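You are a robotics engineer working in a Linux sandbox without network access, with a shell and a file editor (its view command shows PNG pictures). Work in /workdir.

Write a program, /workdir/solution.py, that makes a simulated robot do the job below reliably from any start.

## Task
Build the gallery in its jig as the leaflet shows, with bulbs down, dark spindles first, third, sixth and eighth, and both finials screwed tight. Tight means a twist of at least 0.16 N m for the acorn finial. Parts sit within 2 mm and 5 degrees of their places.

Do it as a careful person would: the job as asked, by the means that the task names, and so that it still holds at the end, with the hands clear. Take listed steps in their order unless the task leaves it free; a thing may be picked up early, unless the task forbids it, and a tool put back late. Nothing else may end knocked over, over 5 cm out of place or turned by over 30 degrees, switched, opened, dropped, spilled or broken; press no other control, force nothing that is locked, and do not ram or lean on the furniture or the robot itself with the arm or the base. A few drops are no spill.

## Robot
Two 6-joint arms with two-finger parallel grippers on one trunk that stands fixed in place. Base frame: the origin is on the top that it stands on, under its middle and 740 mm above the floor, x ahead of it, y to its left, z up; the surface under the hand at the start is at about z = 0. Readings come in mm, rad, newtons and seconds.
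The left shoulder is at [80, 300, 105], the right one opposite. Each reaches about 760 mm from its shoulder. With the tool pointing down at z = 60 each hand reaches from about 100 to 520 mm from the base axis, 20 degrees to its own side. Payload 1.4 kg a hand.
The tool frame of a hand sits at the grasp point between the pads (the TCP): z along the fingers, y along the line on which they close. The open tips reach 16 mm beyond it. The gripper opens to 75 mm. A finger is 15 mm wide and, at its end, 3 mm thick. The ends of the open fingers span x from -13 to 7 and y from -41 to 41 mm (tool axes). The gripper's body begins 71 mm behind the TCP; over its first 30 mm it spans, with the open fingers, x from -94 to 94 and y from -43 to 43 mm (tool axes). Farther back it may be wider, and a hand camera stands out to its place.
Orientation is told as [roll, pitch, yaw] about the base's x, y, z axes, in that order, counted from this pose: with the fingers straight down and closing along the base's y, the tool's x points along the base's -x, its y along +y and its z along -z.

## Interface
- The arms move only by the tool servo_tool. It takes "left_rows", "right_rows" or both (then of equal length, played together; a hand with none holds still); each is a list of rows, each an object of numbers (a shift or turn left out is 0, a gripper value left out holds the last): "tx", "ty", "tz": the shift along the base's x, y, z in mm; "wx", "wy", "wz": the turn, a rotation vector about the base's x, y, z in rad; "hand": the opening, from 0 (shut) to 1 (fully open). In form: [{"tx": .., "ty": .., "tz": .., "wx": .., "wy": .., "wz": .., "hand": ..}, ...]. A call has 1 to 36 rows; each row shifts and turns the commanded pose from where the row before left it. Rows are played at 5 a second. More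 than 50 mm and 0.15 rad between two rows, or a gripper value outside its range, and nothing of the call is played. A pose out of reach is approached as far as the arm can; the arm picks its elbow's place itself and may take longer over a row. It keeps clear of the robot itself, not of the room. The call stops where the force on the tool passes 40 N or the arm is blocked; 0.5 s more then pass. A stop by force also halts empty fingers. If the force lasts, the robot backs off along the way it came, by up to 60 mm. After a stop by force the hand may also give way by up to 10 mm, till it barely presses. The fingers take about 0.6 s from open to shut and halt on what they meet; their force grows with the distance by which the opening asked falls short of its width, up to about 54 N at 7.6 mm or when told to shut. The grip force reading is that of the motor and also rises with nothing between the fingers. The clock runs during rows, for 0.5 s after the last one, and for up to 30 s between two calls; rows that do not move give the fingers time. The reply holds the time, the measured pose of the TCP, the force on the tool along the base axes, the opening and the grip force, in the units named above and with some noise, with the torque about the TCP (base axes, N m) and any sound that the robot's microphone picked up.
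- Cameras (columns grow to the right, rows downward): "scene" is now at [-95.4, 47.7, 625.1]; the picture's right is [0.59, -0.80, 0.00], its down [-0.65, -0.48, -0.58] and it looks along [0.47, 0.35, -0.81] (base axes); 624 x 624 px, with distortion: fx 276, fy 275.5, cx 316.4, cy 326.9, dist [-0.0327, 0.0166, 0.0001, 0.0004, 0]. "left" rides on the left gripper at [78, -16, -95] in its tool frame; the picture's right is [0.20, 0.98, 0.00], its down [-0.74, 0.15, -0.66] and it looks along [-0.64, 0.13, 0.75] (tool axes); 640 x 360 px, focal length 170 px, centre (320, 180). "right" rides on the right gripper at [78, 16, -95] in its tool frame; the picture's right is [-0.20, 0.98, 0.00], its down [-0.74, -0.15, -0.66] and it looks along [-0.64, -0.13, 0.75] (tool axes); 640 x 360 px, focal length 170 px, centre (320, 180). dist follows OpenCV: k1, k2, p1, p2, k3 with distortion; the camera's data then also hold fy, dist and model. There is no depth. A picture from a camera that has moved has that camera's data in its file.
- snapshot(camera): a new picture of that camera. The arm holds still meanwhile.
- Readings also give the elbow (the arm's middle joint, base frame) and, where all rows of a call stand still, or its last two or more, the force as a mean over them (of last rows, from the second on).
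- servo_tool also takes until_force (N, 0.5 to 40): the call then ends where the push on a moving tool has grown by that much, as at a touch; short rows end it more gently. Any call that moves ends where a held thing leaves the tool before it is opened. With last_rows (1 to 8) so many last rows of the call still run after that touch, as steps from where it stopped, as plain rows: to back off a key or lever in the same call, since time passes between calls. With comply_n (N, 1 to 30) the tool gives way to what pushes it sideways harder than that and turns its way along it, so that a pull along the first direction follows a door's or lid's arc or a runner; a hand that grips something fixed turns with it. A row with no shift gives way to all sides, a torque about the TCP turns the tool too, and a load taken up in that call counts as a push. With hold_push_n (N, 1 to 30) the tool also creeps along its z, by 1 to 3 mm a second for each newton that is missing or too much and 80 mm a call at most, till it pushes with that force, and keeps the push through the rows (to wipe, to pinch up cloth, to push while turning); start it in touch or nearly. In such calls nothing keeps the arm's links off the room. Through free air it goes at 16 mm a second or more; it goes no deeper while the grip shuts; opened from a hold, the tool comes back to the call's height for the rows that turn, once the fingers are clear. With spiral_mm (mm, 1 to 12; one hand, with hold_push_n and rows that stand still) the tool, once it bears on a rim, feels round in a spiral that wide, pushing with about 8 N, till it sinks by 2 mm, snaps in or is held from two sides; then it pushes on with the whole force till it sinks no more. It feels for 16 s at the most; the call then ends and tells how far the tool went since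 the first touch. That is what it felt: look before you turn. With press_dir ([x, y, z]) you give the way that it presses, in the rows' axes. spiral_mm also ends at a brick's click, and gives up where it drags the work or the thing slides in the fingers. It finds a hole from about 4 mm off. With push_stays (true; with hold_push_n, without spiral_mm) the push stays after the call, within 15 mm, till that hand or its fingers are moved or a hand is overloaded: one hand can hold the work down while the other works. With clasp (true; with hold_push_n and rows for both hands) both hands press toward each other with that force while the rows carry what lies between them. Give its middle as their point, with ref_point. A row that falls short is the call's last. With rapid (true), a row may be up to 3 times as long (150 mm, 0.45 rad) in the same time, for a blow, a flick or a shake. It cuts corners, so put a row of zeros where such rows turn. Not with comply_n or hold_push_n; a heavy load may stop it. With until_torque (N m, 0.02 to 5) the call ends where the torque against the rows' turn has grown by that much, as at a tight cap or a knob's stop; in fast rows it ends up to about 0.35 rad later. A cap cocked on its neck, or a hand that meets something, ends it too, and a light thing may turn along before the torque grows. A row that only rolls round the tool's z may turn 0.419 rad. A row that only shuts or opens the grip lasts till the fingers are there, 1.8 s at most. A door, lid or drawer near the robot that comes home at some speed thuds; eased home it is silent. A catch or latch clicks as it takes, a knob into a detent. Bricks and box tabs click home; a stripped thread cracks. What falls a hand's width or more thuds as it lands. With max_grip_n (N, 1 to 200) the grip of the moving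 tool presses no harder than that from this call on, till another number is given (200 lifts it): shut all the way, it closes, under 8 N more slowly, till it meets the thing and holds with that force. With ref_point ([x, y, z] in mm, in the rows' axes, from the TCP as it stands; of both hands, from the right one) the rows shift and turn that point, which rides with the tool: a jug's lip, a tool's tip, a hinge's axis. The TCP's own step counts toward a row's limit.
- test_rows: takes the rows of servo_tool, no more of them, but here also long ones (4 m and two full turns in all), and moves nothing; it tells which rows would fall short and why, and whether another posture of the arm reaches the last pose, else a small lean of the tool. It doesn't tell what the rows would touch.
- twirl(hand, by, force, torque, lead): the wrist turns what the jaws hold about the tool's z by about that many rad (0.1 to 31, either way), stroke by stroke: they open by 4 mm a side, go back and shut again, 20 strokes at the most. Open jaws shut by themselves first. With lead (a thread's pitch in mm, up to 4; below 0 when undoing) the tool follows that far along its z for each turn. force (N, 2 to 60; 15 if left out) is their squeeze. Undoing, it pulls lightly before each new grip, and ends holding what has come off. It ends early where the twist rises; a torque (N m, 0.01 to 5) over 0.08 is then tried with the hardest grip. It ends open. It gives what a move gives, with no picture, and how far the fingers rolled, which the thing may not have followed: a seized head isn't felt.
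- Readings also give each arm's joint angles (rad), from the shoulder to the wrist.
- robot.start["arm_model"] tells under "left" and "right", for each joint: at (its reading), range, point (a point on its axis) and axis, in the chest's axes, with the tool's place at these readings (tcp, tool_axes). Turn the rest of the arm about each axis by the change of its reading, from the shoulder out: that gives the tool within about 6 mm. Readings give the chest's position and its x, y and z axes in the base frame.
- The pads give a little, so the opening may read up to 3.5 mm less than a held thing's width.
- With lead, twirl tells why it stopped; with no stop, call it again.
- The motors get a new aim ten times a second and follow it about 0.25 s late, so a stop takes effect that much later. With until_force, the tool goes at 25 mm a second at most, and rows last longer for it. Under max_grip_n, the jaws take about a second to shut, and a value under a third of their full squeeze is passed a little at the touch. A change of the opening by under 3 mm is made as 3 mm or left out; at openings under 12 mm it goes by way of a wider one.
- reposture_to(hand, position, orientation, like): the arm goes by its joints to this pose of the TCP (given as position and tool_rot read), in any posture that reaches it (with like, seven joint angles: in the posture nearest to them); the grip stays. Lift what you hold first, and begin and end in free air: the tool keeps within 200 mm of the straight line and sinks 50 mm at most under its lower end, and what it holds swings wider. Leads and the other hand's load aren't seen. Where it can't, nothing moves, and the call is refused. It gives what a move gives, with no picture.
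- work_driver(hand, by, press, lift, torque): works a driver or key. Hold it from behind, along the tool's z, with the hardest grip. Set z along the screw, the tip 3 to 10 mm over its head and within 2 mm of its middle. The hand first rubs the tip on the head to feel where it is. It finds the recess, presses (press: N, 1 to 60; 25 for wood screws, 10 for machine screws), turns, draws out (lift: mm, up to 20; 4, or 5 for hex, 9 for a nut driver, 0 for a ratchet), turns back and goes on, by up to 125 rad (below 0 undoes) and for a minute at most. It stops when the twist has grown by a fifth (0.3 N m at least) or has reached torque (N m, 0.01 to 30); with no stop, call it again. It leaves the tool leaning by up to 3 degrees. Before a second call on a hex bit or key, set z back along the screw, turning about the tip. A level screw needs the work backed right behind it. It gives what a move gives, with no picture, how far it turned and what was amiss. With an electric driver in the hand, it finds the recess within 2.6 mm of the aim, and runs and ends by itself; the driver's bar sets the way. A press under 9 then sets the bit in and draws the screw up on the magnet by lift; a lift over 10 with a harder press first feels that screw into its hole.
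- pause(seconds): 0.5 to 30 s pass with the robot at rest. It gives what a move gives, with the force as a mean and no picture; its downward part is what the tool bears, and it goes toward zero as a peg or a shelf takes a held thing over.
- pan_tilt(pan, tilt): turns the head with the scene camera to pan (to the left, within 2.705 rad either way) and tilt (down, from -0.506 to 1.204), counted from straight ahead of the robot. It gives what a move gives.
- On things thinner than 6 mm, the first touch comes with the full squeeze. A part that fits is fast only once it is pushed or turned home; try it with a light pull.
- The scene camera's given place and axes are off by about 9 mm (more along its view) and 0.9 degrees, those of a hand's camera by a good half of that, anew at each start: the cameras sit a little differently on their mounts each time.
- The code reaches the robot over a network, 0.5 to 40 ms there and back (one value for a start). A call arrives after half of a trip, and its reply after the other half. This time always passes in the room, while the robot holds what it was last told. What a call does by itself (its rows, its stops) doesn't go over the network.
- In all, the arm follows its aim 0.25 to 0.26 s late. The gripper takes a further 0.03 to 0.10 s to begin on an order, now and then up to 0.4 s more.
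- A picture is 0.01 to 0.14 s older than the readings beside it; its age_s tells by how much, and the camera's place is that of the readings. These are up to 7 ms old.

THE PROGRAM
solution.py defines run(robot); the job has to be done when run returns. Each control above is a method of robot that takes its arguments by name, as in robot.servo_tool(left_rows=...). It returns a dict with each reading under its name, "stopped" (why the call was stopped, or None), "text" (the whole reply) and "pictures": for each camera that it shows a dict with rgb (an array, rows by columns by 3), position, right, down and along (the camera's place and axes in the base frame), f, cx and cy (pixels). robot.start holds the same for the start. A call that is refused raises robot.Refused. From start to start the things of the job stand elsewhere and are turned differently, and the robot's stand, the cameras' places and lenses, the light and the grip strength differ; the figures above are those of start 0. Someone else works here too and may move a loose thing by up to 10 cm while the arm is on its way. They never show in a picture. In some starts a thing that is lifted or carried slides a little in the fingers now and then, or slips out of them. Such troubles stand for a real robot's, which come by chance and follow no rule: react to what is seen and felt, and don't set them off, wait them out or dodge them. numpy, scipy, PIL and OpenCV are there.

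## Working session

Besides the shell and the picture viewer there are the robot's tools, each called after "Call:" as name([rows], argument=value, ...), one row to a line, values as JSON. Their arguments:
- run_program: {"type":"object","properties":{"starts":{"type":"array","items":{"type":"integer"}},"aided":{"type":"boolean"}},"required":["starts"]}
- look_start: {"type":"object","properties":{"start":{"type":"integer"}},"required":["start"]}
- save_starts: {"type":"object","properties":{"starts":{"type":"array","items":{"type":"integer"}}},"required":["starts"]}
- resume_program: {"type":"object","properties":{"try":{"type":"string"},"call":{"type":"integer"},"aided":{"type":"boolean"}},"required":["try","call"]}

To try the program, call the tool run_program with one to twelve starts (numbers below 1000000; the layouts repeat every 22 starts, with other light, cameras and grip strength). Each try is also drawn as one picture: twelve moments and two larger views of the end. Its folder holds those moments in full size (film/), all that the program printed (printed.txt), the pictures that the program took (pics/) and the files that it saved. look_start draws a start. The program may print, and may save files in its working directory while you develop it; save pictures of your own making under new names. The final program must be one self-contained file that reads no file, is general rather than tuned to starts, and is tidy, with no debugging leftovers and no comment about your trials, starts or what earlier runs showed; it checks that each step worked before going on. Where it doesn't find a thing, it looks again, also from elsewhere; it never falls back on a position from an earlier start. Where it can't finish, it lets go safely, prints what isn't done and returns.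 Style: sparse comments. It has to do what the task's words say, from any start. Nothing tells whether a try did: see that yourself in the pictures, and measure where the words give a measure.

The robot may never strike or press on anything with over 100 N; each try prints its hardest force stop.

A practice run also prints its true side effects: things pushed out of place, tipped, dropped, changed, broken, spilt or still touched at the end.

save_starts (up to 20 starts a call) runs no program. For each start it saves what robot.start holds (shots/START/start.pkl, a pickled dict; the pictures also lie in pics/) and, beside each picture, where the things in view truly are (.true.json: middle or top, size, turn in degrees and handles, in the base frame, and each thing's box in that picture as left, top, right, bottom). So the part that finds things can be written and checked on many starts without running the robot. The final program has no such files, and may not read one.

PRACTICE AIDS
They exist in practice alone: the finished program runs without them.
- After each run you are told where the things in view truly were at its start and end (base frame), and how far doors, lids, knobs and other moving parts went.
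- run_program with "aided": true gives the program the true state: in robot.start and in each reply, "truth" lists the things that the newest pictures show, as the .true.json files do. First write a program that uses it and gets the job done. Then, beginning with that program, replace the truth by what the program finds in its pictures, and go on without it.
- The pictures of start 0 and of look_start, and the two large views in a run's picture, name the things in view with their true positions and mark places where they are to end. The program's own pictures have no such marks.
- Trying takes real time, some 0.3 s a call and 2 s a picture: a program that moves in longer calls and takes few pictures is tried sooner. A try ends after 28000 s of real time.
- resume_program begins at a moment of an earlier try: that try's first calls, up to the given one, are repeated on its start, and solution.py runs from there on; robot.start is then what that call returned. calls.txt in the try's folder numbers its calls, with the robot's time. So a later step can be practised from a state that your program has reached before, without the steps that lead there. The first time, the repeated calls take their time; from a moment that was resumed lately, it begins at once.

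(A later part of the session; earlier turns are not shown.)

View /tmp/m2.png

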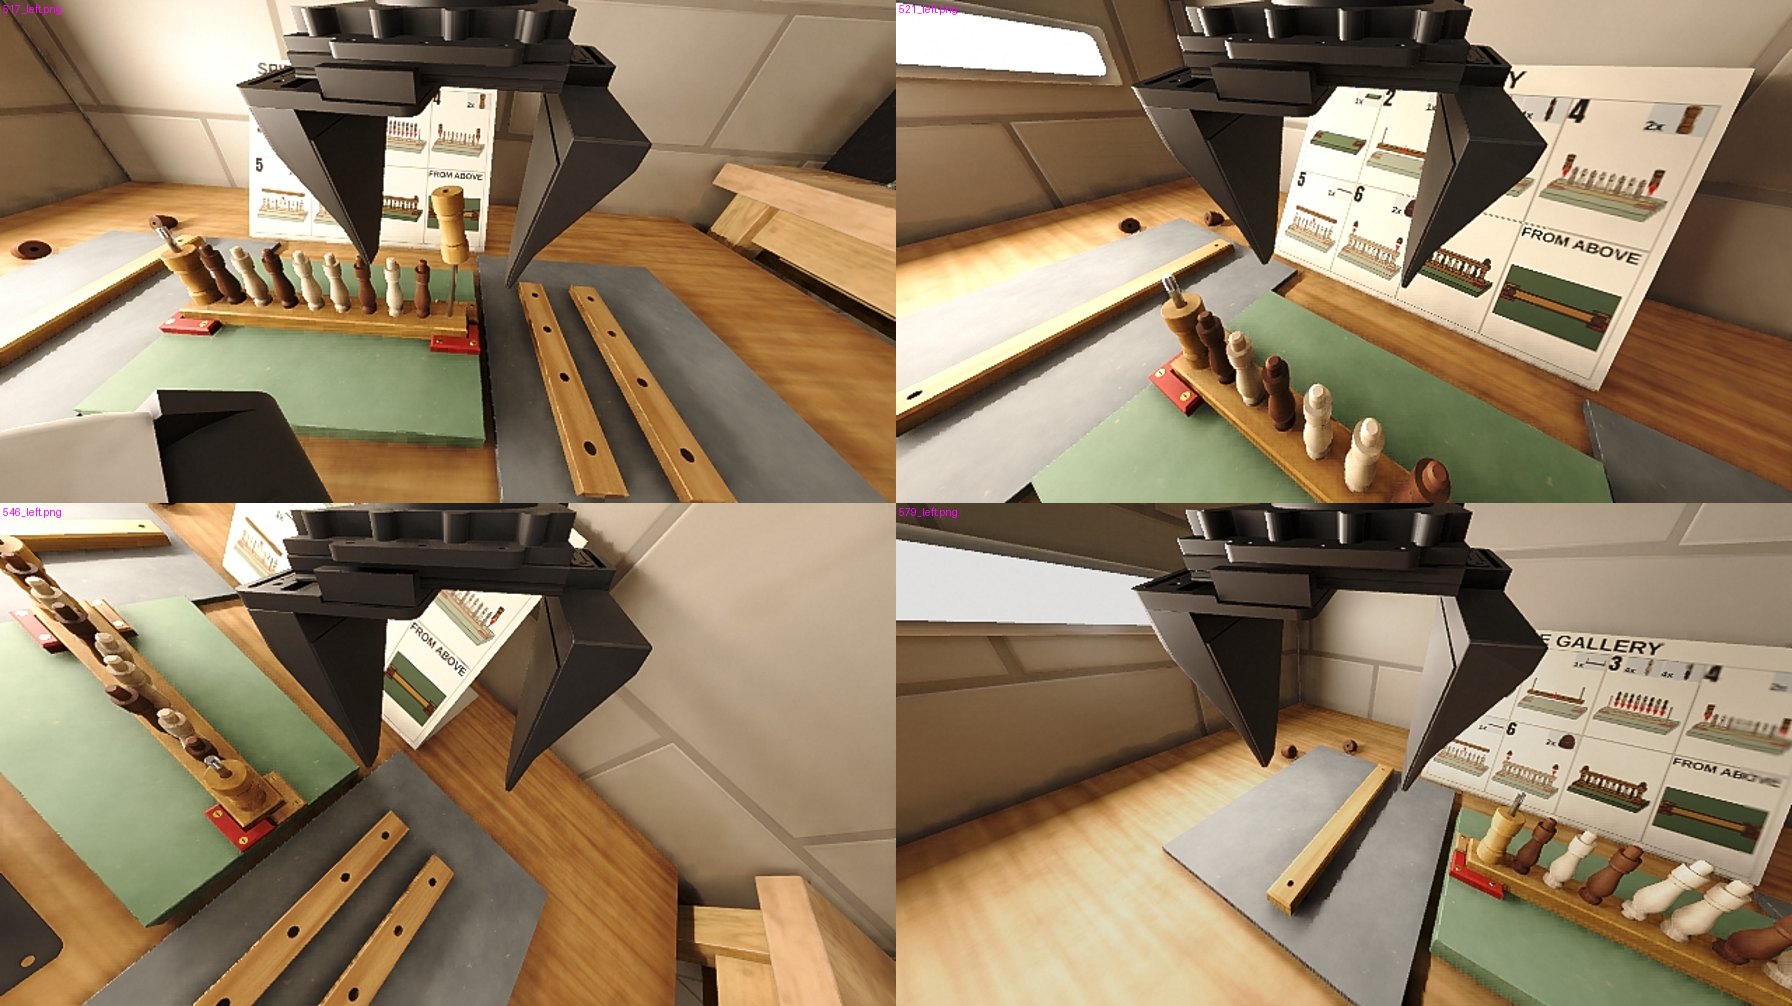

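```bash
cd /workdir && for r in 029_start51 036_start101 039_start120; do echo "=== $r"; n=$(grep -n "LETGO post left [0-9][0-9]" runs/$r/log.txt | cut -d: -f1); s=$(head -$n runs/$r/log.txt | grep -n "^PLAN" | tail -1 | cut -d: -f1); sed -n "${s},${n}p" runs/$r/log.txt | cut -c1-210; done
```

```text
=== 029_start51
PLAN post [ 76. 836.  11.] lean 90 left tilt -50 cost 2.9 z [-0.11  0.64 -0.76] yz 0.00 direct 0.2s
  look 67 [334] t539 [-1.   0.2  0.5  0.9  0.4  2.5] po93 bo94 
  look 68 [337] t541 [ 0.2 -0.1 -0.3 -1.  -0.8 -0.1] po89 bo94 
  look 69 [346] t556 [-0.   1.6  0.2  6.2  2.5  6.6] ji99 fo92 po93 *po99 st92 sp84 sp76 sp84 sp73 sp87 sp85 sp66 sp93 le97 bo100 [-0.   0.1 -0.1 -4.5  1.8 -5.3]
  look 70 [348] t558 [ 0.   0.5 -0.   0.4 -2.5  1.1] ji95 fo92 to43 po95 *po82 st89 sp90 sp82 sp90 sp86 sp81 sp83 sp86 sp82 le100 bo100 [ 0.1 -0.   0.  -0.4  1.7 -0.5]
    press [350] to z 190.6 miss [ 1.2  1.5 -2.1  4.4 10.9 -5.2] F [1. 0. 1.] w 21.2
    press [351] to z 184.3 miss [ 1.9  1.8 -1.5  3.5 10.4 -4.3] F [ 0. -0.  2.] w 21.2
    press [352] to z 178.6 miss [  4.4   0.5   4.1   8.5 -28.  -12.3] F [-1. -1.  6.] w 21.2
    press [353] to z 175.6 miss [  5.4   0.6   6.9  10.  -42.8 -15.9] F [-1. -1.  6.] w 21.2
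    press [354] to z 172.6 miss [  6.6  -0.2   9.2  10.8 -56.6 -21. ] F [-2. -1.  8.] w 21.2
    press [355] to z 187.2 miss [ 2.1 -0.1 -1.4  7.9  1.4 -3.6] F [-0.  0. -3.] w 21.2
    press [356] to z 181.6 miss [ 2.3  0.7  1.   1.2 -2.6 -3.9] F [-0.  1.  2.] w 21.2
    press [357] to z 178.6 miss [  3.5   0.4   4.    2.4 -24.7 -11.4] F [-1. -3.  4.] w 21.2
    press [358] to z 175.6 miss [  5.   -0.    6.5   3.4 -41.5 -15.4] F [-1. -2.  5.] w 21.2
    press [359] to z 187.4 miss [ 1.5  1.7 -1.   4.  -0.  -5.1] F [ 0.  2. -1.] w 21.2
    press [360] to z 182.2 miss [ 1.6  1.9  0.5  0.5 -1.5 -3.1] F [-1. -2.  3.] w 21.2
    press [361] to z 179.2 miss [  3.6   1.7   3.6   0.8 -20.3  -9.6] F [-2. -2.  4.] w 21.2
    press [362] to z 176.2 miss [  5.6   1.2   6.2   3.7 -38.7 -11.2] F [-1. -1.  5.] w 21.2
    press [363] to z 178.7 miss [  4.7   1.3   4.1   4.9 -28.4  -8.9] F [-1.  2.  1.] w 21.2
    press [364] to z 175.7 miss [  4.    0.3   6.7   6.2 -31.2 -13. ] F [-0. -0.  5.] w 21.2
    press [365] to z 172.7 miss [  6.1   0.4   9.4   6.3 -49.1 -16.3] F [-2. -1.  6.] w 21.2
    press [366] to z 187.4 miss [ 2.8  0.5 -1.8 -4.7 -3.1 -0. ] F [-1. -1. -2.] w 21.2
    press [367] to z 181.5 miss [ 3.2  0.4  1.2 -7.1 -1.4 -0.7] F [0. 0. 3.] w 21.2
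    press [368] to z 178.5 miss [  5.    0.1   4.1  -7.8 -22.8  -5.9] F [-2. -1.  5.] w 21.2
    press [369] to z 175.5 miss [  5.9  -0.6   6.7  -3.8 -37.9 -12.2] F [-2. -2.  6.] w 21.2
    press [370] to z 187.5 miss [ 2.4  0.8 -1.5  4.   3.2 -2.4] F [ 1.  2. -2.] w 21.2
    press [371] to z 181.8 miss [ 2.4  1.3  0.6 -3.6 -2.4 -5.1] F [ 1. -1.  2.] w 21.2
    press [372] to z 178.8 miss [  4.2   1.4   3.7  -2.5 -19.2  -9. ] F [-1. -1.  5.] w 21.2
    press [373] to z 175.8 miss [  5.3   0.1   6.2   2.7 -39.1 -17.7] F [ 1. -1.  5.] w 21.2
    press [374] to z 178.2 miss [  5.1   0.2   3.9   3.8 -37.  -15.3] F [0. 0. 2.] w 21.2
    press [375] to z 175.2 miss [  5.6   0.2   6.8   3.1 -41.1 -16. ] F [-3. -1.  5.] w 21.2
    press [376] to z 172.2 miss [  7.1   0.2   9.3   2.9 -55.  -20.3] F [-4. -2.  8.] w 21.2
    press [377] to z 186.8 miss [ 3.2  1.5 -1.5 -2.  -5.9 -2.2] F [-1.  1. -3.] w 21.2
    press [378] to z 181.2 miss [  3.4   1.6   1.6  -2.7 -11.1  -4.2] F [-2. -3.  3.] w 21.2
    press [379] to z 178.2 miss [  4.5   0.7   4.1   2.5 -28.  -11.8] F [-1.  0.  6.] w 21.2
    press [380] to z 175.2 miss [  6.4   0.7   7.1  -0.4 -45.7 -14.1] F [-3. -2.  6.] w 21.2
    press [381] to z 187.6 miss [ 2.5 -0.5 -2.2 -9.8 -3.2 -3.6] F [ 0. -1. -2.] w 21.2
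    press [382] to z 181.2 miss [  3.3  -0.3   0.8 -14.6 -11.7  -7.8] F [-2. -2.  5.] w 21.2
    press [383] to z 178.2 miss [  5.   -0.9   3.7  -8.9 -29.3 -11.5] F [-2. -1.  5.] w 21.2
    press [384] to z 175.2 miss [  6.3  -1.1   6.5  -6.6 -44.9 -15.9] F [-3. -2.  6.] w 21.2
    press [385] to z 187.0 miss [ 3.   2.5 -2.2  1.1 -5.3 -2.4] F [ 0.  0. -2.] w 21.2
    press [386] to z 180.7 miss [  4.    2.3   1.9  -2.7 -10.5  -6.5] F [-1. -1.  4.] w 21.2
    press [387] to z 177.7 miss [  5.3   1.5   5.    2.7 -28.3 -12.2] F [ 0. -0.  6.] w 21.2
    press [388] to z 174.7 miss [  6.5   1.    7.3   4.6 -42.9 -18.4] F [-1. -2.  6.] w 21.2
    press [389] to z 187.3 miss [ 3.2  0.6 -1.7 -7.9 -2.8 -2.2] F [-0.  2. -2.] w 21.2
    press [390] to z 188.9 miss [  3.5   0.8  -2.3 -10.8  -1.8  -1.5] F [-2. -2. -2.] w 21.2
  look 71 [393] t607 [ 0.2  0.5 -0.2  7.4 -0.2  6.3] ji95 fo91 to55 po94 po96 st84 sp87 sp84 sp89 sp77 sp87 sp84 sp95 sp72 le97 bo100 
  look 72 [396] t613 [ 0.6 -0.3 -0.1  0.2  1.3 -0.9] ji92 fo74 po72 po79 st95 sp99 sp94 sp95 sp95 sp94 sp93 sp86 sp89 le61 bo100 
VERIFY post True 0.79
LETGO post left 78.8 [0.42 0.4  0.01] match 0.79
=== 036_start101
PLAN post [329. 700.  39.] lean 0 left tilt 20 cost 0.2 z [ 0.2   0.28 -0.94] yz 0.00 direct 0.1s
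  look 60 [306] t460 [-0.5  0.8 -0.5  0.1  0.5  1.5] to84 po87 po86 fi94 fi98 bo87 
  look 61 [309] t462 [ 0.7 -0.5 -0.2 -0.9  0.2 -1.8] to81 po82 po84 fi98 fi98 bo85 
  look 62 [317] t471 [ 0.2  0.1 -0.2 -0.1  0.6  0.9] ji96 fo95 to86 po98 *po75 fi92 sp87 sp72 le56 bo100 [-0.  -0.3  0.3  4.1 -6.3 -1.5]
  also 62 [317] t471 [ 0.3  0.1 -0.3 -0.1  0.6  1. ] ji94 fo95 to86 po98 *po72 fi91 sp87 sp73 le56 bo100 [ 0.  0. -0.  0.  0.  0.]
  also 62 [317] t471 [ 0.2  0.1 -0.2 -0.1  0.6  0.9] ji96 fo95 to86 po98 *po76 fi92 sp87 sp72 le56 bo100 [ -0.2  -0.3   0.4   4.  -10.   -1.4]
  also 62 [317] t471 [ 0.3  0.1 -0.2 -0.1  0.6  0.9] ji96 fo95 to86 po98 *po73 fi93 sp87 sp73 le56 bo100 [-0.3 -0.3  0.7  5.1 -5.3 -1.8]
  look 63 [319] t473 [-0.2  0.4  0.   0.6  0.2  0.5] ji96 fo93 to89 po97 *po72 fi90 sp87 sp78 le65 bo100 [-0.  -0.1  0.   0.9 -0.6 -0.3]
  also 63 [319] t473 [-0.2  0.4  0.   0.6  0.2  0.4] ji96 fo93 to89 po97 *po75 fi90 sp87 sp78 le65 bo100 [-0.1 -0.   0.2  0.4  0.4 -0.2]
  also 63 [319] t473 [-0.2  0.4  0.   0.6  0.2  0.4] ji96 fo93 to89 po97 *po73 fi90 sp87 sp78 le65 bo100 [-0.1 -0.1  0.   0.7 -2.1 -0.3]
  also 63 [319] t473 [-0.2  0.4  0.   0.6  0.2  0.4] ji96 fo93 to88 po97 *po74 fi90 sp87 sp78 le65 bo100 [-0.1 -0.   0.3  0.7  2.  -0.2]
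    press [324] to z 190.3 miss [-0.8 -1.9  2.4  0.8  0.7 -7.9] F [-1. -1.  7.] w 22.8
  look 64 [327] t480 [ 0.4 -0.1 -0.1 -0.2 -0.4 -0.6] ji98 fo96 to90 po98 *po75 fi89 sp90 sp75 le68 bo98 [ 0.  -0.   0.   0.5  0.3 -0.2]
    press [332] to z 190.1 miss [-0.1  0.1 -0.6 -3.3 -0.5  1.5] F [3. 2. 3.] w 22.8
    press [333] to z 184.0 miss [-0.1  0.5  0.6 -3.4 -0.5  1.7] F [2. 1. 1.] w 22.8
    press [334] to z 179.1 miss [-0.4  0.4  3.4  0.6 -5.7  2.6] F [ 2. -0.  9.] w 22.8
    press [335] to z 185.0 miss [ 0.1  0.5  0.1 -0.6 -4.3  1.1] F [-3. -2. -2.] w 22.8
  look 65 [336] t487 [-0.1  0.2  0.2  1.2 -0.3  0.3] ji96 fo99 to92 po99 *po72 fi97 sp85 sp71 le74 bo99 [-0.   0.  -0.  -0.3  0.2  0.1]
  also 65 [336] t487 [-0.1  0.2  0.2  1.2 -0.2  0.3] ji97 fo98 to92 po99 *po71 fi97 sp85 sp71 le74 bo100 [-0.  0.  0.  0. -0. -0.]
  also 65 [336] t487 [-0.1  0.2  0.2  1.2 -0.2  0.3] ji97 fo98 to92 po99 *po71 fi97 sp85 sp71 le74 bo100 [-0.  0.  0.  0. -0.  0.]
  also 65 [336] t487 [-0.1  0.2  0.2  1.1 -0.3  0.4] ji97 fo99 to90 po99 *po72 fi97 sp82 sp71 le74 bo99 [ 0.   0.  -0.4 -0.5 -6.5  0.2]
    press [337] to z 179.7 miss [ 0.  -0.3  3.   3.3 -5.3  0.4] F [ 2.  1. 10.] w 22.8
    press [338] to z 185.2 miss [ 0.6  0.2  0.1  1.5 -2.5 -0.8] F [-3. -0. -3.] w 22.8
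  look 66 [339] t490 [ 0.1  0.4 -0.1  0.3  0.1  0.8] ji97 fo96 to89 po99 *po73 fi95 sp90 sp70 le71 bo97 [-0.   0.  -0.  -0.5 -0.8  0.2]
  also 66 [339] t490 [ 0.1  0.4 -0.1  0.3  0.1  0.8] ji97 fo96 to89 po99 *po71 fi95 sp88 sp70 le71 bo97 [-0. -0.  0.  0. -0.  0.]
  also 66 [339] t490 [ 0.1  0.4 -0.1  0.3  0.1  0.8] ji97 fo96 to89 po99 *po71 fi95 sp88 sp70 le71 bo97 [-0. -0.  0.  0. -0. -0.]
  also 66 [339] t490 [ 0.1  0.4 -0.1  0.3  0.1  0.8] ji97 fo96 to89 po99 *po72 fi95 sp88 sp70 le71 bo97 [-0. -0.  0.  0. -0.  0.]
    press [340] to z 179.9 miss [ 0.2  0.1  2.7  4.1 -3.   0.4] F [2. 1. 8.] w 22.8
    press [341] to z 185.1 miss [ 1.2 -0.1  0.4  2.5 -2.2 -0. ] F [-3. -1. -3.] w 22.8
  look 67 [342] t493 [-0.   0.2  0.   0.   0.   0.2] ji95 fo98 to89 po100 *po71 fi95 sp86 sp73 le71 bo99 [ 0.   0.  -0.  -0.7 -0.4  0.3]
  also 67 [342] t493 [-0.   0.2  0.   0.  -0.   0.2] ji95 fo98 to89 po100 *po72 fi95 sp86 sp73 le71 bo99 [ 0.   0.  -0.1 -0.5 -2.4  0.2]
  also 67 [342] t493 [-0.   0.2  0.   0.   0.   0.2] ji95 fo99 to89 po100 *po71 fi95 sp86 sp75 le71 bo99 [-0. -0.  0.  0. -0. -0.]
  also 67 [342] t493 [-0.   0.2  0.   0.  -0.   0.2] ji95 fo98 to89 po100 *po72 fi95 sp86 sp71 le71 bo99 [ 0.1  0.  -0.4 -0.7 -7.   0.3]
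    press [343] to z 179.7 miss [-0.4  1.2  3.2  5.8 -4.7 -0.7] F [2. 2. 8.] w 22.8
    press [344] to z 185.5 miss [ 0.1  0.6 -0.   6.1 -2.8 -2.2] F [-3.  0. -3.] w 22.8
  look 68 [345] t496 [-0.   0.   0.1 -0.1 -0.2  0.4] ji98 fo98 to91 po100 *po71 fi91 sp83 sp74 le74 bo98 [ 0.   0.  -0.  -0.4 -0.1  0.1]
  also 68 [345] t496 [-0.   0.   0.1 -0.1 -0.2  0.4] ji98 fo98 to91 po100 *po71 fi91 sp83 sp74 le74 bo98 [ 0.   0.  -0.1 -0.3 -2.   0.1]
  also 68 [345] t496 [-0.   0.   0.1 -0.1 -0.1  0.4] ji98 fo98 to92 po100 *po71 fi91 sp83 sp75 le74 bo98 [-0.  0. -0.  0. -0. -0.]
  also 68 [345] t496 [-0.   0.   0.1 -0.1 -0.1  0.4] ji98 fo98 to92 po100 *po72 fi91 sp83 sp75 le74 bo98 [-0.  0. -0. -0.  0.  0.]
    press [346] to z 179.9 miss [-1.1 -0.3  3.1  4.4 -0.2  1.8] F [1. 0. 9.] w 22.8
    press [347] to z 185.5 miss [ 0.3 -0.7 -0.1  4.4 -0.3 -1. ] F [-3. -2. -3.] w 22.8
  look 69 [348] t500 [-0.1 -0.1 -0.  -0.2  0.6 -0.9] ji96 fo95 to92 po96 *po72 fi89 sp81 sp68 le74 bo98 [ 0.   0.  -0.  -0.4  0.2  0.1]
  also 69 [348] t500 [-0.1 -0.1 -0.  -0.2  0.6 -0.9] ji96 fo93 to91 po96 *po69 fi89 sp81 sp68 le74 bo96 [-0.  0. -0.  0. -0. -0.]
  also 69 [348] t500 [-0.1 -0.1 -0.  -0.2  0.6 -0.9] ji96 fo95 to92 po96 *po72 fi89 sp81 sp68 le74 bo98 [ 0.   0.  -0.  -0.3 -0.2  0.1]
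  also 69 [348] t500 [-0.1 -0.1 -0.  -0.2  0.6 -0.9] ji96 fo93 to91 po96 *po70 fi89 sp81 sp68 le74 bo96 [-0.  0. -0.  0. -0. -0.]
    press [349] to z 179.7 miss [ 0.9 -0.1  3.3  5.  -2.5 -0.9] F [0. 0. 8.] w 22.8
    press [350] to z 185.5 miss [ 1.5  0.5  0.4  4.1 -2.3 -1. ] F [-3. -2. -4.] w 22.8
  look 70 [351] t503 [ 0.1 -0.2 -0.1 -0.3  0.2 -0.6] ji93 fo98 to86 po99 *po71 fi91 sp82 sp70 le74 bo96 [-0.   0.  -0.  -0.1 -0.2  0.1]
  also 70 [351] t503 [ 0.1 -0.2 -0.1 -0.3  0.2 -0.6] ji93 fo98 to88 po99 *po71 fi91 sp82 sp70 le74 bo96 [ 0.  0. -0.  0.  0. -0.]
  also 70 [351] t503 [ 0.1 -0.2 -0.1 -0.3  0.2 -0.6] ji93 fo98 to88 po99 *po71 fi91 sp82 sp70 le74 bo96 [ 0.  0. -0.  0. -0. -0.]
  also 70 [351] t503 [ 0.1 -0.2 -0.1 -0.3  0.2 -0.6] ji93 fo98 to88 po99 *po72 fi91 sp82 sp70 le74 bo96 [ 0.  0. -0.  0.  0. -0.]
    press [352] to z 180.3 miss [-0.8  0.4  2.8  2.2  1.9 -2.7] F [1. 1. 6.] w 22.8
    press [353] to z 177.8 miss [-1.5  0.4  4.6  7.8 -2.6 -7.3] F [-3. -1. 11.] w 22.8
    press [354] to z 184.9 miss [-0.2 -0.1 -0.7  1.3  2.4 -1. ] F [-0.  0. -2.] w 22.8
  look 71 [355] t507 [ 0.1  0.3 -0.1  1.1  0.2  0.3] ji96 fo94 to88 po99 *po74 fi95 sp87 sp71 le61 bo100 [-0.   0.  -0.  -0.8 -0.4  0.3]
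  also 71 [355] t507 [ 0.1  0.3 -0.1  1.1  0.2  0.3] ji96 fo94 to88 po99 *po72 fi95 sp87 sp71 le61 bo100 [-0.   0.1 -0.1 -1.2 -3.3  0.4]
  also 71 [355] t507 [ 0.1  0.3 -0.1  1.   0.2  0.3] ji96 fo94 to88 po99 *po73 fi95 sp87 sp71 le61 bo100 [-0.   0.1 -0.  -1.  -1.1  0.3]
  also 71 [355] t507 [ 0.1  0.3 -0.1  1.   0.2  0.3] ji96 fo94 to88 po99 *po70 fi95 sp87 sp71 le61 bo100 [-0. -0.  0. -0. -0.  0.]
    press [356] to z 178.6 miss [ 0.3 -0.9  3.8  1.9 -7.8  0.1] F [ 1. -1. 11.] w 22.8
    press [357] to z 184.9 miss [ 0.6 -0.   0.  -2.7 -5.9  0.3] F [-3. -2. -3.] w 22.8
  look 72 [358] t510 [ 0.1 -0.3  0.2 -0.9 -1.4 -0.8] ji95 fo92 to90 po90 *po75 fi91 sp83 sp75 le74 bo99 [ 0.   0.  -0.  -0.1  0.2  0. ]
    press [359] to z 179.1 miss [  0.2   0.8   3.2   2.9 -10.9  -3.5] F [ 1. -0. 11.] w 22.8
    press [360] to z 184.8 miss [ 0.6  0.7 -0.7  4.5 -6.4 -4. ] F [-3.  0. -2.] w 22.8
  look 73 [361] t512 [ 0.1  0.3 -0.1 -0.2 -0.2  2.1] ji95 fo95 to86 po99 *po74 fi91 sp89 sp70 le77 bo99 [-0.1  0.  -0.  -0.5 -1.1  0.2]
  also 73 [361] t512 [ 0.1  0.3 -0.1 -0.2 -0.3  2.1] ji95 fo95 to88 po99 *po72 fi91 sp89 sp68 le77 bo99 [-0.1  0.  -0.1 -0.6 -2.9  0.2]
  also 73 [361] t512 [ 0.1  0.3 -0.1 -0.2 -0.2  2.1] ji95 fo95 to86 po99 *po72 fi91 sp89 sp70 le77 bo99 [-0.1  0.  -0.  -0.4 -1.2  0.1]
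  also 73 [361] t512 [ 0.1  0.3 -0.1 -0.2 -0.3  2.1] ji95 fo94 to86 po99 *po72 fi91 sp89 sp68 le77 bo99 [-0.  -0.   0.   0.1 -0.  -0. ]
    press [362] to z 178.7 miss [-1.1 -0.9  3.9  4.9 -5.  -3. ] F [ 0.  1. 13.] w 22.8
    press [363] to z 185.1 miss [-0.1 -0.4 -0.5  1.6 -2.  -2.7] F [-4. -1. -4.] w 22.8
  look 74 [364] t516 [-0.2  0.1 -0.  -0.1  0.7 -0. ] ji96 fo88 to88 po99 *po76 fi83 sp81 sp73 le74 bo99 [-0.   0.   0.  -0.6 -0.3  0.2]
    press [365] to z 178.9 miss [ 0.7 -0.4  3.1  5.5 -7.8 -1.6] F [-2. -1. 10.] w 22.8
    press [366] to z 184.5 miss [ 1.2 -0.6 -0.3  3.8 -5.  -3.8] F [-3. -3. -4.] w 22.8
  look 75 [367] t518 [ 0.1 -0.2  0.1  0.2 -0.8 -1. ] ji93 fo99 to87 po99 *po71 fi89 sp88 sp67 le77 bo99 [-0.   0.  -0.  -0.2 -0.2  0.1]
  also 75 [367] t518 [ 0.1 -0.2  0.1  0.2 -0.8 -1. ] ji93 fo99 to87 po99 *po72 fi89 sp86 sp67 le77 bo99 [-0.   0.  -0.1 -0.3 -0.8  0.1]
  also 75 [367] t518 [ 0.1 -0.2  0.1  0.2 -0.8 -1. ] ji93 fo99 to87 po99 *po71 fi89 sp88 sp67 le77 bo99 [-0.1  0.  -0.  -0.3 -0.9  0.1]
  also 75 [367] t518 [ 0.1 -0.2  0.1  0.2 -0.8 -1. ] ji93 fo99 to87 po98 *po71 fi89 sp88 sp67 le77 bo99 [ 0.   0.  -0.   0.1  0.  -0.1]
    press [368] to z 178.7 miss [-0.8  0.7  3.7  8.2 -9.4 -6.2] F [ 0.  2. 12.] w 22.8
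    press [369] to z 184.9 miss [-0.2  0.7  0.   8.  -4.  -6.3] F [-3. -2. -3.] w 22.8
  look 76 [370] t521 [ 0.1  0.3 -0.   0.5 -0.2  1.2] ji97 fo97 to90 po96 *po71 fi90 sp87 sp70 le71 bo97 [ 0.  -0.  -0.   0.2  0.5 -0.1]
  also 76 [370] t521 [ 0.1  0.3 -0.   0.5 -0.2  1.2] ji97 fo97 to90 po98 *po72 fi90 sp87 sp69 le71 bo97 [ 0.   0.  -0.1 -0.1 -1.1  0. ]
  also 76 [370] t521 [ 0.1  0.3 -0.   0.5 -0.2  1.2] ji97 fo97 to90 po96 *po71 fi90 sp87 sp70 le71 bo97 [-0. -0. -0.  0. -0. -0.]
  also 76 [370] t521 [ 0.   0.3 -0.   0.4 -0.2  1.2] ji97 fo95 to90 po96 *po72 fi90 sp87 sp69 le71 bo97 [ 0.   0.  -0.2 -0.  -3.4  0. ]
    press [371] to z 179.5 miss [-0.2 -1.6  3.2  6.4 -2.9 -3.5] F [ 2. -0. 10.] w 22.8
    press [372] to z 185.2 miss [-0.1 -0.1 -1.3  2.6 -0.8  0.6] F [-3. -2. -3.] w 22.8
  look 77 [373] t524 [-0.1 -0.2 -0.  -0.3  0.4 -1.1] ji93 fo98 to87 po96 *po71 fi85 sp82 sp70 le71 bo100 [-0.   0.  -0.  -0.4 -0.4  0.2]
  also 77 [373] t524 [-0.1 -0.2 -0.  -0.3  0.4 -1.1] ji93 fo98 to89 po96 *po72 fi85 sp84 sp70 le74 bo100 [-0.   0.  -0.1 -0.5 -1.8  0.2]
  also 77 [373] t524 [-0.1 -0.2 -0.  -0.3  0.4 -1.1] ji93 fo98 to87 po96 *po71 fi85 sp82 sp70 le71 bo100 [-0.1  0.  -0.  -0.6 -1.3  0.2]
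  also 77 [373] t524 [-0.1 -0.2 -0.  -0.3  0.4 -1.1] ji93 fo98 to87 po96 *po72 fi85 sp82 sp70 le71 bo100 [ 0.   0.  -0.   0.1 -0.  -0. ]
    press [374] to z 185.9 miss [ 1.5  1.3 -0.2  4.7 -0.6 -3.7] F [4. 1. 1.] w 22.8
  look 78 [377] t528 [-0.1  0.2 -0.1  0.7  0.4  0.3] ji92 fo89 to87 po96 po89 fi81 fi83 sp80 sp78 le66 bo100 
LETGO post left 76.5 [ 0.03 -0.64  0.01] match 0.89
=== 039_start120
PLAN post [296. 754.  39.] lean 1 left tilt 30 cost 0.4 z [ 0.27  0.44 -0.86] yz 0.01 direct 0.1s
  look 67 [365] t513 [ 0.1 -0.5  0.1 -1.3 -0.2 -1.6] to87 po89 fi85 fi95 bo100 
  look 68 [367] t514 [ 0.1 -0.2 -0.2 -0.7  0.5 -0.6] to96 po85 fi89 fi95 bo100 
  look 69 [376] t526 [ 0.3  0.1 -0.3  0.3  1.5 -1. ] ji88 fo82 *po71 st92 sp91 sp91 sp79 le95 [-0.7 -0.3  0.1  2.9 -9.6 -1.7]
  also 69 [376] t526 [ 0.3  0.1 -0.3  0.3  1.4 -1.1] ji89 fo83 *po66 st92 sp91 sp89 sp79 le95 [ 0.  0.  0.  0.  0. -0.]
  also 69 [376] t526 [ 0.3  0.1 -0.3  0.3  1.4 -1.1] ji89 fo83 *po72 st92 sp91 sp89 sp79 le95 [0.  0.  0.  0.3 0.  0.5]
  also 69 [376] t526 [ 0.3  0.1 -0.3  0.3  1.4 -1.1] ji89 fo83 *po71 st92 sp91 sp89 sp79 le95 [-0.   0.   0.   0.2 -0.   0.2]
  look 70 [378] t527 [ 0.3  0.5  0.2  0.3 -2.   1.4] ji90 fo77 *po70 st92 sp83 sp89 sp75 le95 [-0.1 -0.  -0.  -0.9 -8.3  0.5]
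  also 70 [378] t527 [ 0.3  0.4  0.2  0.3 -2.   1.4] ji88 fo76 *po68 st92 sp83 sp89 sp74 le98 [ 0.  0. -0. -0.  0.  0.]
  also 70 [378] t527 [ 0.3  0.4  0.2  0.3 -2.   1.4] ji88 fo76 *po68 st92 sp83 sp89 sp74 le98 [ 0.   0.  -0.  -0.1  0.   0. ]
  also 70 [378] t527 [ 0.3  0.4  0.2  0.3 -2.   1.4] ji88 fo76 *po68 st92 sp83 sp89 sp74 le98 [ 0.   0.  -0.   0.3  0.   0.1]
    press [385] to z 189.8 miss [-0.7  0.9  2.2  2.5 -3.5  5.8] F [2. 1. 8.] w 21.7
  look 71 [388] t535 [ 0.  -0.  -0.2 -0.2  2.1 -1.4] ji90 fo78 *po70 st92 sp78 sp91 sp78 le95 [ -0.3   0.    0.1   0.2 -11.3   0. ]
  also 71 [388] t535 [ 0.  -0.  -0.2 -0.2  2.1 -1.4] ji90 fo76 *po67 st91 sp78 sp91 sp78 le92 [-0.   0.  -0.   0.1  0.   0.1]
  also 71 [388] t535 [ 0.  -0.  -0.2 -0.2  2.1 -1.4] ji90 fo76 *po71 st91 sp78 sp91 sp78 le92 [-0.  0. -0. -0.  0. -0.]
  also 71 [388] t535 [ 0.  -0.  -0.2 -0.2  2.1 -1.4] ji90 fo76 *po71 st91 sp78 sp91 sp78 le92 [-0.   0.  -0.   0.2  0.   0.1]
    press [394] to z 189.4 miss [-1.3 -0.1  2.   2.4 -5.6 -2.6] F [-0.  2. 12.] w 21.7
  look 72 [397] t543 [ 0.1 -0.4 -0.  -0.4 -0.3 -3. ] ji90 fo62 *po70 st91 sp84 sp92 sp79 le95 [-0.   0.  -0.  -1.5 -4.8  0.8]
  also 72 [397] t543 [ 0.1 -0.4 -0.  -0.4 -0.3 -2.9] ji90 fo62 *po70 st91 sp84 sp91 sp77 le95 [-0. -0.  0. -0. -0. -0.]
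  also 72 [397] t543 [ 0.1 -0.4 -0.  -0.4 -0.3 -2.9] ji90 fo62 *po67 st91 sp84 sp91 sp77 le95 [-0. -0.  0. -0. -0.  0.]
  also 72 [397] t543 [ 0.1 -0.4 -0.  -0.4 -0.3 -2.9] ji90 fo62 *po69 st91 sp84 sp91 sp77 le95 [-0.  -0.   0.   0.1 -0.  -0.2]
    press [400] to z 190.0 miss [-1.2  0.4  2.1  5.4 -0.2  4.1] F [ 0. -0.  8.] w 21.7
  look 73 [403] t548 [-0.2  0.5 -0.1  0.6  0.5  3.6] ji87 fo74 *po68 st91 sp83 sp86 sp72 le98 [-0.   0.   0.  -1.6 -5.   0.7]
  also 73 [403] t548 [-0.2  0.5 -0.1  0.6  0.5  3.6] ji87 fo74 *po69 st91 sp85 sp87 sp72 le98 [ 0.  -0.  -0.  -0.1  0.   0. ]
  also 73 [403] t548 [-0.2  0.5 -0.1  0.6  0.5  3.6] ji87 fo74 *po70 st91 sp85 sp87 sp72 le98 [ 0. -0. -0. -0.  0.  0.]
  also 73 [403] t548 [-0.2  0.5 -0.1  0.6  0.5  3.6] ji87 fo74 *po69 st91 sp85 sp87 sp72 le98 [ 0.  -0.  -0.   0.2  0.  -0.1]
    press [406] to z 188.0 miss [-1.8  0.6  3.5 -2.5 -6.2 -3.3] F [-0.  2. 13.] w 21.7
  look 74 [409] t554 [ 0.2 -0.2  0.1 -0.2 -1.2 -2.6] ji87 fo76 *po67 st91 sp85 sp85 sp79 le95 [-0.1  0.   0.  -1.5 -6.8  0.7]
  also 74 [409] t554 [ 0.2 -0.2  0.1 -0.2 -1.2 -2.6] ji87 fo76 *po68 st92 sp85 sp86 sp79 le95 [-0. -0.  0. -0. -0.  0.]
  also 74 [409] t554 [ 0.2 -0.2  0.1 -0.2 -1.2 -2.6] ji87 fo76 *po66 st92 sp85 sp86 sp79 le95 [-0. -0.  0. -0. -0. -0.]
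  also 74 [409] t554 [ 0.2 -0.2  0.1 -0.2 -1.2 -2.6] ji87 fo76 *po61 st92 sp85 sp86 sp79 le95 [-0.  -0.   0.  -0.1 -0.   0. ]
    press [412] to z 188.5 miss [-1.4 -0.4  3.4 -2.3 -0.6  4.7] F [ 1. -1. 10.] w 21.7
  look 75 [415] t559 [-0.1  0.4 -0.2  0.2  1.3  2.5] ji87 fo81 *po68 st91 sp88 sp89 sp77 le97 [ 0.1  0.  -0.2 -1.3  0.3  0.5]
  also 75 [415] t559 [-0.1  0.4 -0.2  0.2  1.3  2.5] ji87 fo80 *po69 st91 sp88 sp89 sp77 le97 [ 0.  0. -0. -0.  0. -0.]
  also 75 [415] t559 [-0.1  0.4 -0.2  0.2  1.3  2.5] ji87 fo80 *po67 st91 sp88 sp89 sp77 le97 [ 0.  0. -0.  0.  0. -0.]
  also 75 [415] t559 [-0.1  0.4 -0.2  0.2  1.3  2.5] ji87 fo80 *po67 st91 sp88 sp89 sp77 le97 [ 0.   0.  -0.   0.3  0.  -0. ]
    press [418] to z 188.2 miss [-2.  -0.4  3.5  2.4  0.7  1.9] F [ 1.  1. 11.] w 21.7
  look 76 [421] t564 [ 0.1 -0.2 -0.1 -0.9  0.3 -2.8] ji85 fo70 *po68 st93 sp90 sp83 sp76 le95 [ 0.   0.  -0.  -0.9 -2.   0.2]
  also 76 [421] t564 [ 0.  -0.2 -0.1 -0.9  0.3 -2.7] ji85 fo70 *po70 st93 sp90 sp82 sp76 le95 [-0.  -0.  -0.  -0.8 -4.9  0.2]
  also 76 [421] t564 [ 0.  -0.2 -0.1 -1.   0.3 -2.8] ji85 fo69 *po69 st92 sp85 sp82 sp78 le95 [-0.  0. -0. -0. -0.  0.]
  also 76 [421] t564 [ 0.  -0.2 -0.1 -1.   0.3 -2.8] ji85 fo69 *po66 st92 sp85 sp82 sp78 le95 [-0.  0. -0. -0. -0.  0.]
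    press [425] to z 189.6 miss [-1.  -1.   0.  -0.4  2.4  2.2] F [ 3. -0.  1.] w 21.7
    press [426] to z 184.0 miss [-0.9 -0.2  0.1 -1.2  2.   4.4] F [ 2. -0.  2.] w 21.7
    press [427] to z 178.6 miss [-1.5 -0.3  3.1 -3.1 -6.5  1.6] F [ 0.  1. 11.] w 21.7
    press [428] to z 184.2 miss [-0.5 -0.6 -0.  -4.1 -5.3  2.8] F [-2.  1. -3.] w 21.7
  look 77 [429] t572 [ 0.1  0.1 -0.   0.3 -0.5  0.6] ji85 fo68 *po71 st92 sp77 sp85 sp79 le95 [ 0.   0.1 -0.1 -1.2 -1.3  0.6]
  also 77 [429] t572 [ 0.1  0.1 -0.   0.3 -0.5  0.6] ji85 fo68 *po70 st92 sp79 sp85 sp79 le95 [ 0.   0.  -0.   0.1 -0.  -0.1]
  also 77 [429] t572 [ 0.1  0.1 -0.   0.3 -0.5  0.6] ji85 fo68 *po71 st92 sp79 sp85 sp79 le95 [ 0.  0. -0.  0.  0. -0.]
  also 77 [429] t572 [ 0.1  0.1 -0.   0.3 -0.5  0.6] ji85 fo68 *po69 st92 sp79 sp85 sp79 le95 [ 0.   0.  -0.   0.3 -0.  -0.4]
    press [430] to z 178.6 miss [-0.3 -1.3  2.3 -3.2 -4.7  2.6] F [ 0. -0.  1.] w 21.7
    press [431] to z 176.1 miss [ 1.  -1.7  0.7 -8.4 -9.1  2.8] F [-3.  0. -3.] w 21.7
    press [432] to z 171.3 miss [ 0.  -0.5  0.1 -3.7 -1.9  3.2] F [ 3. -1.  4.] w 21.7
    press [433] to z 165.9 miss [-0.1 -1.1  2.3 -5.7 -8.2  0.6] F [1. 0. 6.] w 21.6
    press [434] to z 163.4 miss [  1.2  -1.6   3.6 -12.  -21.3  -2.7] F [0. 1. 7.] w 21.6
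    press [435] to z 161.5 miss [ -0.3  -0.9   3.5  -7.6 -14.6   1. ] F [2. 2. 8.] w 21.6
    press [436] to z 167.5 miss [  0.7  -1.2   0.2  -5.1 -11.4   0.2] F [-0.  0. -4.] w 21.6
  look 78 [437] t580 [-0.6  0.3  0.1  0.6 -0.2  3.3] ji76 fo50 *po71 st92 sp62 sp64 sp66 le97 [-0.1 -0.1 -0.1  1.2 -1.  -0.3]
  also 78 [437] t580 [-0.6  0.3  0.1  0.6 -0.2  3.2] ji76 fo50 *po71 st92 sp62 sp62 sp63 le100 [-0.  -0.   0.   0.2 -0.   0. ]
  also 78 [437] t580 [-0.6  0.3  0.1  0.6 -0.2  3.2] ji76 fo50 *po68 st92 sp62 sp62 sp63 le100 [-0. -0.  0. -0.  0.  0.]
  also 78 [437] t580 [-0.6  0.3  0.1  0.6 -0.2  3.2] ji76 fo50 *po70 st92 sp62 sp62 sp63 le100 [-0.  -0.   0.   0.1  0.  -0. ]
    press [438] to z 162.2 miss [-0.  -0.5  2.4 -3.9 -8.4  5.1] F [2. 1. 5.] w 21.6
    press [439] to z 159.7 miss [  1.7  -1.2   4.   -7.5 -17.   -0.1] F [-1.  1.  7.] w 21.6
    press [440] to z 157.2 miss [  3.8  -1.5   4.3 -11.3 -25.7  -1.8] F [-3.  2.  6.] w 21.6
    press [441] to z 156.1 miss [ 0.9 -0.7  2.4 -3.8 -8.5  0.7] F [3. 2. 7.] w 21.6
    press [442] to z 160.9 miss [ 1.  -1.1 -0.7  0.5 -8.2 -0.5] F [-1.  2. -6.] w 21.6
  look 79 [443] t586 [-0.4  0.2 -0.  -0.4 -0.1  1.6] ji71 fo62 *po68 st93 sp7 sp68 sp70 sp61 le97 [ -0.4  -0.1   0.1   1.9 -10.3  -0.4]
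  also 79 [443] t586 [-0.4  0.2 -0.  -0.4 -0.   1.7] ji73 fo62 *po65 st93 sp7 sp70 sp72 sp59 le100 [-0.  -0.  -0.   0.2 -0.   0. ]
  also 79 [443] t586 [-0.4  0.2 -0.  -0.4 -0.   1.7] ji73 fo62 *po70 st93 sp7 sp70 sp72 sp59 le100 [-0. -0. -0. -0.  0. -0.]
  also 79 [443] t586 [-0.4  0.2 -0.  -0.4 -0.   1.7] ji73 fo62 *po65 st93 sp7 sp70 sp72 sp59 le100 [-0.  -0.  -0.   0.5 -0.  -0.1]
    press [444] to z 154.7 miss [  0.2   0.4   3.3  -7.  -13.7   1.5] F [2. 2. 8.] w 21.6
    press [445] to z 160.5 miss [ 1.1 -0.1 -1.  -2.7 -9.2  0.5] F [-3.  1. -5.] w 21.6
  look 80 [446] t589 [-0.  -0.1  0.   1.  -0.   0. ] ji82 fo56 *po71 st92 sp20 sp54 sp60 sp58 le97 [-0.  -0.  -0.   1.5 -2.1 -0. ]
  also 80 [446] t589 [ 0.  -0.  -0.   1.  -0.  -0.1] ji79 fo56 *po69 st92 sp20 sp54 sp60 sp58 le100 [ 0.   0.   0.   0.3 -0.  -0. ]
  also 80 [446] t589 [ 0.  -0.  -0.   1.  -0.  -0.1] ji79 fo56 *po72 st92 sp20 sp54 sp60 sp58 le100 [ 0.   0.   0.  -0.1  0.  -0. ]
  also 80 [446] t589 [ 0.  -0.  -0.   1.  -0.  -0.1] ji79 fo56 *po65 st92 sp20 sp54 sp60 sp58 le100 [ 0.   0.   0.   0.5 -0.  -0.1]
    press [447] to z 153.9 miss [ -0.3  -1.1   3.3  -7.8 -12.8   2.6] F [-2.  2.  7.] w 21.6
    press [448] to z 159.7 miss [ 1.1 -0.2 -1.6 -6.7 -7.1  3.9] F [-4.  1. -4.] w 21.6
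  look 81 [449] t592 [ 0.1 -0.4 -0.  -1.5  0.1 -1.4] ji87 fo58 *po72 st92 sp40 sp45 sp59 sp43 le97 [-0.  -0.  -0.   1.2 -2.   0.1]
  also 81 [449] t592 [ 0.1 -0.4 -0.  -1.5  0.1 -1.4] ji87 fo58 *po70 st92 sp40 sp43 sp59 sp43 le100 [-0.   0.   0.   0.  -0.   0.1]
  also 81 [449] t592 [ 0.1 -0.4 -0.  -1.5  0.1 -1.4] ji87 fo58 *po72 st92 sp40 sp43 sp59 sp43 le100 [-0.   0.   0.  -0.  -0.  -0.1]
  also 81 [449] t592 [ 0.1 -0.4 -0.  -1.5  0.1 -1.4] ji87 fo58 *po67 st92 sp40 sp43 sp59 sp43 le100 [-0.   0.   0.   0.3 -0.  -0.1]
    press [450] to z 152.7 miss [  1.2  -0.2   3.2 -10.4 -14.1   0.7] F [0. 4. 9.] w 21.6
    press [451] to z 158.4 miss [  1.9  -0.8  -0.   -7.8 -10.7  -1.8] F [-2.  0. -6.] w 21.6
  look 82 [452] t596 [-0.1  0.1 -0.2  1.5  0.6  1.2] ji81 fo55 *po71 st91 sp13 sp52 sp62 sp58 le100 [-0.  -0.  -0.   1.1 -2.3  0.1]
  also 82 [452] t596 [-0.2  0.1 -0.2  1.5  0.6  1.3] ji80 fo55 *po68 st92 sp16 sp52 sp60 sp59 le100 [ 0.  -0.   0.  -0.1  0.   0.2]
  also 82 [452] t596 [-0.2  0.1 -0.2  1.5  0.6  1.3] ji80 fo55 *po72 st92 sp16 sp52 sp60 sp59 le100 [ 0.  -0.   0.  -0.1  0.   0. ]
  also 82 [452] t596 [-0.2  0.1 -0.2  1.5  0.6  1.3] ji80 fo55 *po67 st92 sp16 sp52 sp60 sp59 le100 [ 0.  -0.   0.   0.2  0.  -0.1]
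    press [453] to z 152.5 miss [-0.2  0.   3.6 -5.5 -6.9 -0.2] F [1. 3. 7.] w 21.6
    press [454] to z 158.6 miss [ 0.2  0.3 -1.9 -7.8 -7.2  3.1] F [-3.  1. -4.] w 21.6
  look 83 [455] t599 [-0.2 -0.2  0.1 -0.3 -0.1 -1. ] ji75 fo64 *po74 st93 sp11 sp56 sp73 sp70 le97 [-0.   0.  -0.1  0.8 -2.2  0.5]
  also 83 [455] t599 [-0.2 -0.2  0.1 -0.3 -0.1 -1. ] ji75 fo64 *po71 st93 sp11 sp56 sp73 sp68 le100 [-0.  -0.   0.   0.7 -0.1 -0.2]
  also 83 [455] t599 [-0.2 -0.2  0.1 -0.3 -0.2 -1.1] ji72 fo64 *po73 st93 sp11 sp57 sp73 sp68 le100 [-0.1  0.  -0.   0.5 -3.9  0.6]
  also 83 [455] t599 [-0.2 -0.2  0.1 -0.3 -0.1 -1. ] ji71 fo65 *po73 st93 sp11 sp56 sp71 sp67 le100 [ 0.1 -0.  -0.4  0.6 -7.  -0.5]
    press [456] to z 151.3 miss [  0.3  -1.6   3.7 -12.8  -8.9   0.2] F [0. 1. 9.] w 21.6
    press [457] to z 157.6 miss [  1.5  -1.5  -0.4 -12.1  -2.4   0.2] F [-0.  1. -2.] w 21.6
  look 84 [458] t602 [ 0.3  0.  -0.  -0.9 -1.   1.6] ji88 fo44 *po73 st92 sp20 sp40 sp53 sp44 le97 [ 0.1  0.  -0.1  0.2  0.9  0.5]
  also 84 [458] t602 [ 0.3  0.  -0.  -1.  -0.9  1.7] ji88 fo44 *po73 st92 sp20 sp40 sp53 sp44 le100 [ 0.1  0.  -0.4  0.2  0.6  0.3]
  also 84 [458] t602 [ 0.3  0.  -0.  -0.9 -1.   1.6] ji88 fo44 *po73 st92 sp20 sp40 sp53 sp44 le97 [ 0.   0.  -0.1  0.2  0.4  0.5]
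  also 84 [458] t602 [ 0.3  0.  -0.  -0.9 -1.   1.6] ji88 fo44 *po70 st92 sp20 sp40 sp53 sp44 le97 [-0.   0.  -0.   0.3 -0.  -0.1]
    press [459] to z 151.8 miss [  1.2   1.1   3.3 -12.4 -10.3   2.4] F [1. 3. 9.] w 21.6
    press [460] to z 157.6 miss [ 1.6  0.4 -0.6 -8.1 -8.  -1.7] F [-2.  3. -5.] w 21.6
  look 85 [461] t606 [-0.3  0.3  0.   1.1  0.3  1.1] ji82 fo55 *po70 st92 sp11 sp52 sp68 sp59 le94 [-0.1  0.   0.   0.4 -4.8  0.4]
  also 85 [461] t606 [-0.3  0.3  0.   1.1  0.3  1. ] ji79 fo55 *po68 st92 sp11 sp52 sp66 sp61 le97 [ 0.  -0.  -0.   0.6 -0.   0. ]
  also 85 [461] t606 [-0.3  0.3  0.   1.1  0.3  1. ] ji82 fo56 *po71 st92 sp11 sp52 sp66 sp59 le94 [-0.   0.  -0.   0.3 -0.7  0.3]
  also 85 [461] t606 [-0.3  0.3  0.   1.1  0.3  1. ] ji79 fo55 *po68 st92 sp11 sp52 sp66 sp61 le97 [ 0.  -0.  -0.  -0.1  0.   0.2]
    press [462] to z 151.4 miss [-0.9 -0.8  3.4 -9.9 -6.9  1.2] F [-4.  3.  7.] w 21.6
    press [463] to z 157.2 miss [ 0.3 -1.8 -0.6 -4.3 -2.6 -1.6] F [-3.  2. -6.] w 21.6
  look 86 [464] t609 [-0.1  0.2 -0.2 -0.1  1.   0.5] ji75 fo53 *po70 st92 sp37 sp44 sp53 sp51 le100 [-0.  -0.  -0.1  1.  -1.6  0.1]
  also 86 [464] t609 [-0.1  0.2 -0.2 -0.1  1.   0.5] ji75 fo53 *po71 st92 sp37 sp44 sp53 sp51 le100 [-0.  -0.  -0.2  1.  -5.5  0. ]
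  also 86 [464] t609 [-0.1  0.2 -0.2 -0.1  1.1  0.5] ji75 fo53 *po72 st92 sp37 sp44 sp53 sp53 le100 [ 0.  -0.  -0.  -0.1 -0.   0. ]
  also 86 [464] t609 [-0.1  0.2 -0.2 -0.1  1.1  0.5] ji75 fo53 *po69 st92 sp37 sp44 sp53 sp53 le100 [ 0.  -0.  -0.   0.5 -0.  -0.1]
    press [465] to z 150.9 miss [  1.3  -1.1   3.4  -8.9 -10.2  -2.1] F [1. 2. 9.] w 21.6
    press [466] to z 156.8 miss [ 2.1 -1.4 -0.2 -6.3 -6.8 -2.9] F [-2.  1. -5.] w 21.6
  look 87 [467] t612 [-0.   0.1  0.1 -0.1 -1.   0.4] ji83 fo44 *po71 st91 sp17 sp43 sp55 sp53 le94 [-0.   0.  -0.1  0.4 -0.6  0.2]
  also 87 [467] t612 [-0.   0.1  0.1 -0.1 -1.   0.4] ji83 fo44 *po73 st91 sp17 sp43 sp55 sp53 le94 [ 0.2 -0.  -0.4  0.5  4.1  0.1]
  also 87 [467] t612 [-0.   0.1  0.1 -0.1 -1.   0.4] ji83 fo44 *po73 st91 sp17 sp43 sp55 sp53 le94 [ 0.1  0.  -0.1  0.3  2.5  0.2]
  also 87 [467] t612 [-0.1  0.1  0.1 -0.2 -1.   0.4] ji81 fo44 *po67 st91 sp17 sp43 sp55 sp55 le94 [ 0.  -0.  -0.   0.1 -0.  -0. ]
    press [468] to z 151.2 miss [ 0.3  0.5  3.1 -3.8 -4.3 -2. ] F [2. 2. 8.] w 21.6
    press [469] to z 156.8 miss [ 0.9  0.1 -1.2 -1.3 -0.8 -3.1] F [-2.  2. -5.] w 21.6
  look 88 [470] t615 [ 0.1 -0.1  0.  -0.3  0.  -0.3] ji85 fo44 *po76 st93 sp28 sp22 sp59 sp49 le100 [ 0.  -0.  -0.1  0.4  1.8  0.1]
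    press [471] to z 150.1 miss [  0.3  -1.8   3.4 -10.1  -3.4   3.4] F [0. 1. 9.] w 21.6
    press [472] to z 156.0 miss [  1.   -0.9  -0.6 -11.   -2.    3.4] F [ 2. -1. -2.] w 21.6
  look 89 [473] t618 [-0.1 -0.5 -0.1 -1.1  0.5 -1.6] ji81 fo51 *po71 st92 sp26 sp59 sp61 sp60 le97 [ 0.1 -0.  -0.1  0.3  1.4  0.1]
  also 89 [473] t618 [-0.1 -0.5 -0.  -1.2  0.6 -1.6] ji81 fo51 *po70 st92 sp19 sp59 sp61 sp60 le97 [-0.   0.   0.   0.5 -0.1 -0.2]
  also 89 [473] t618 [-0.1 -0.5 -0.1 -1.1  0.5 -1.6] ji81 fo51 *po73 st92 sp19 sp59 sp61 sp60 le97 [ 0.1 -0.  -0.1  0.5  0.4  0.1]
  also 89 [473] t618 [-0.1 -0.5 -0.  -1.2  0.6 -1.6] ji81 fo51 *po69 st92 sp19 sp59 sp61 sp60 le97 [-0.   0.   0.  -0.2 -0.   0.2]
    press [474] to z 157.4 miss [ 1.7 -0.3 -1.  -7.7 -6.2 -2.1] F [ 2.  1. -4.] w 21.6
  look 90 [477] t622 [ 0.6 -0.3 -0.   0.3 -0.3 -3.5] ji93 fo40 po75 st93 sp89 sp86 sp71 le100 
LETGO post left 49.0 [0.42 1.81 0.03] match 0.75
```

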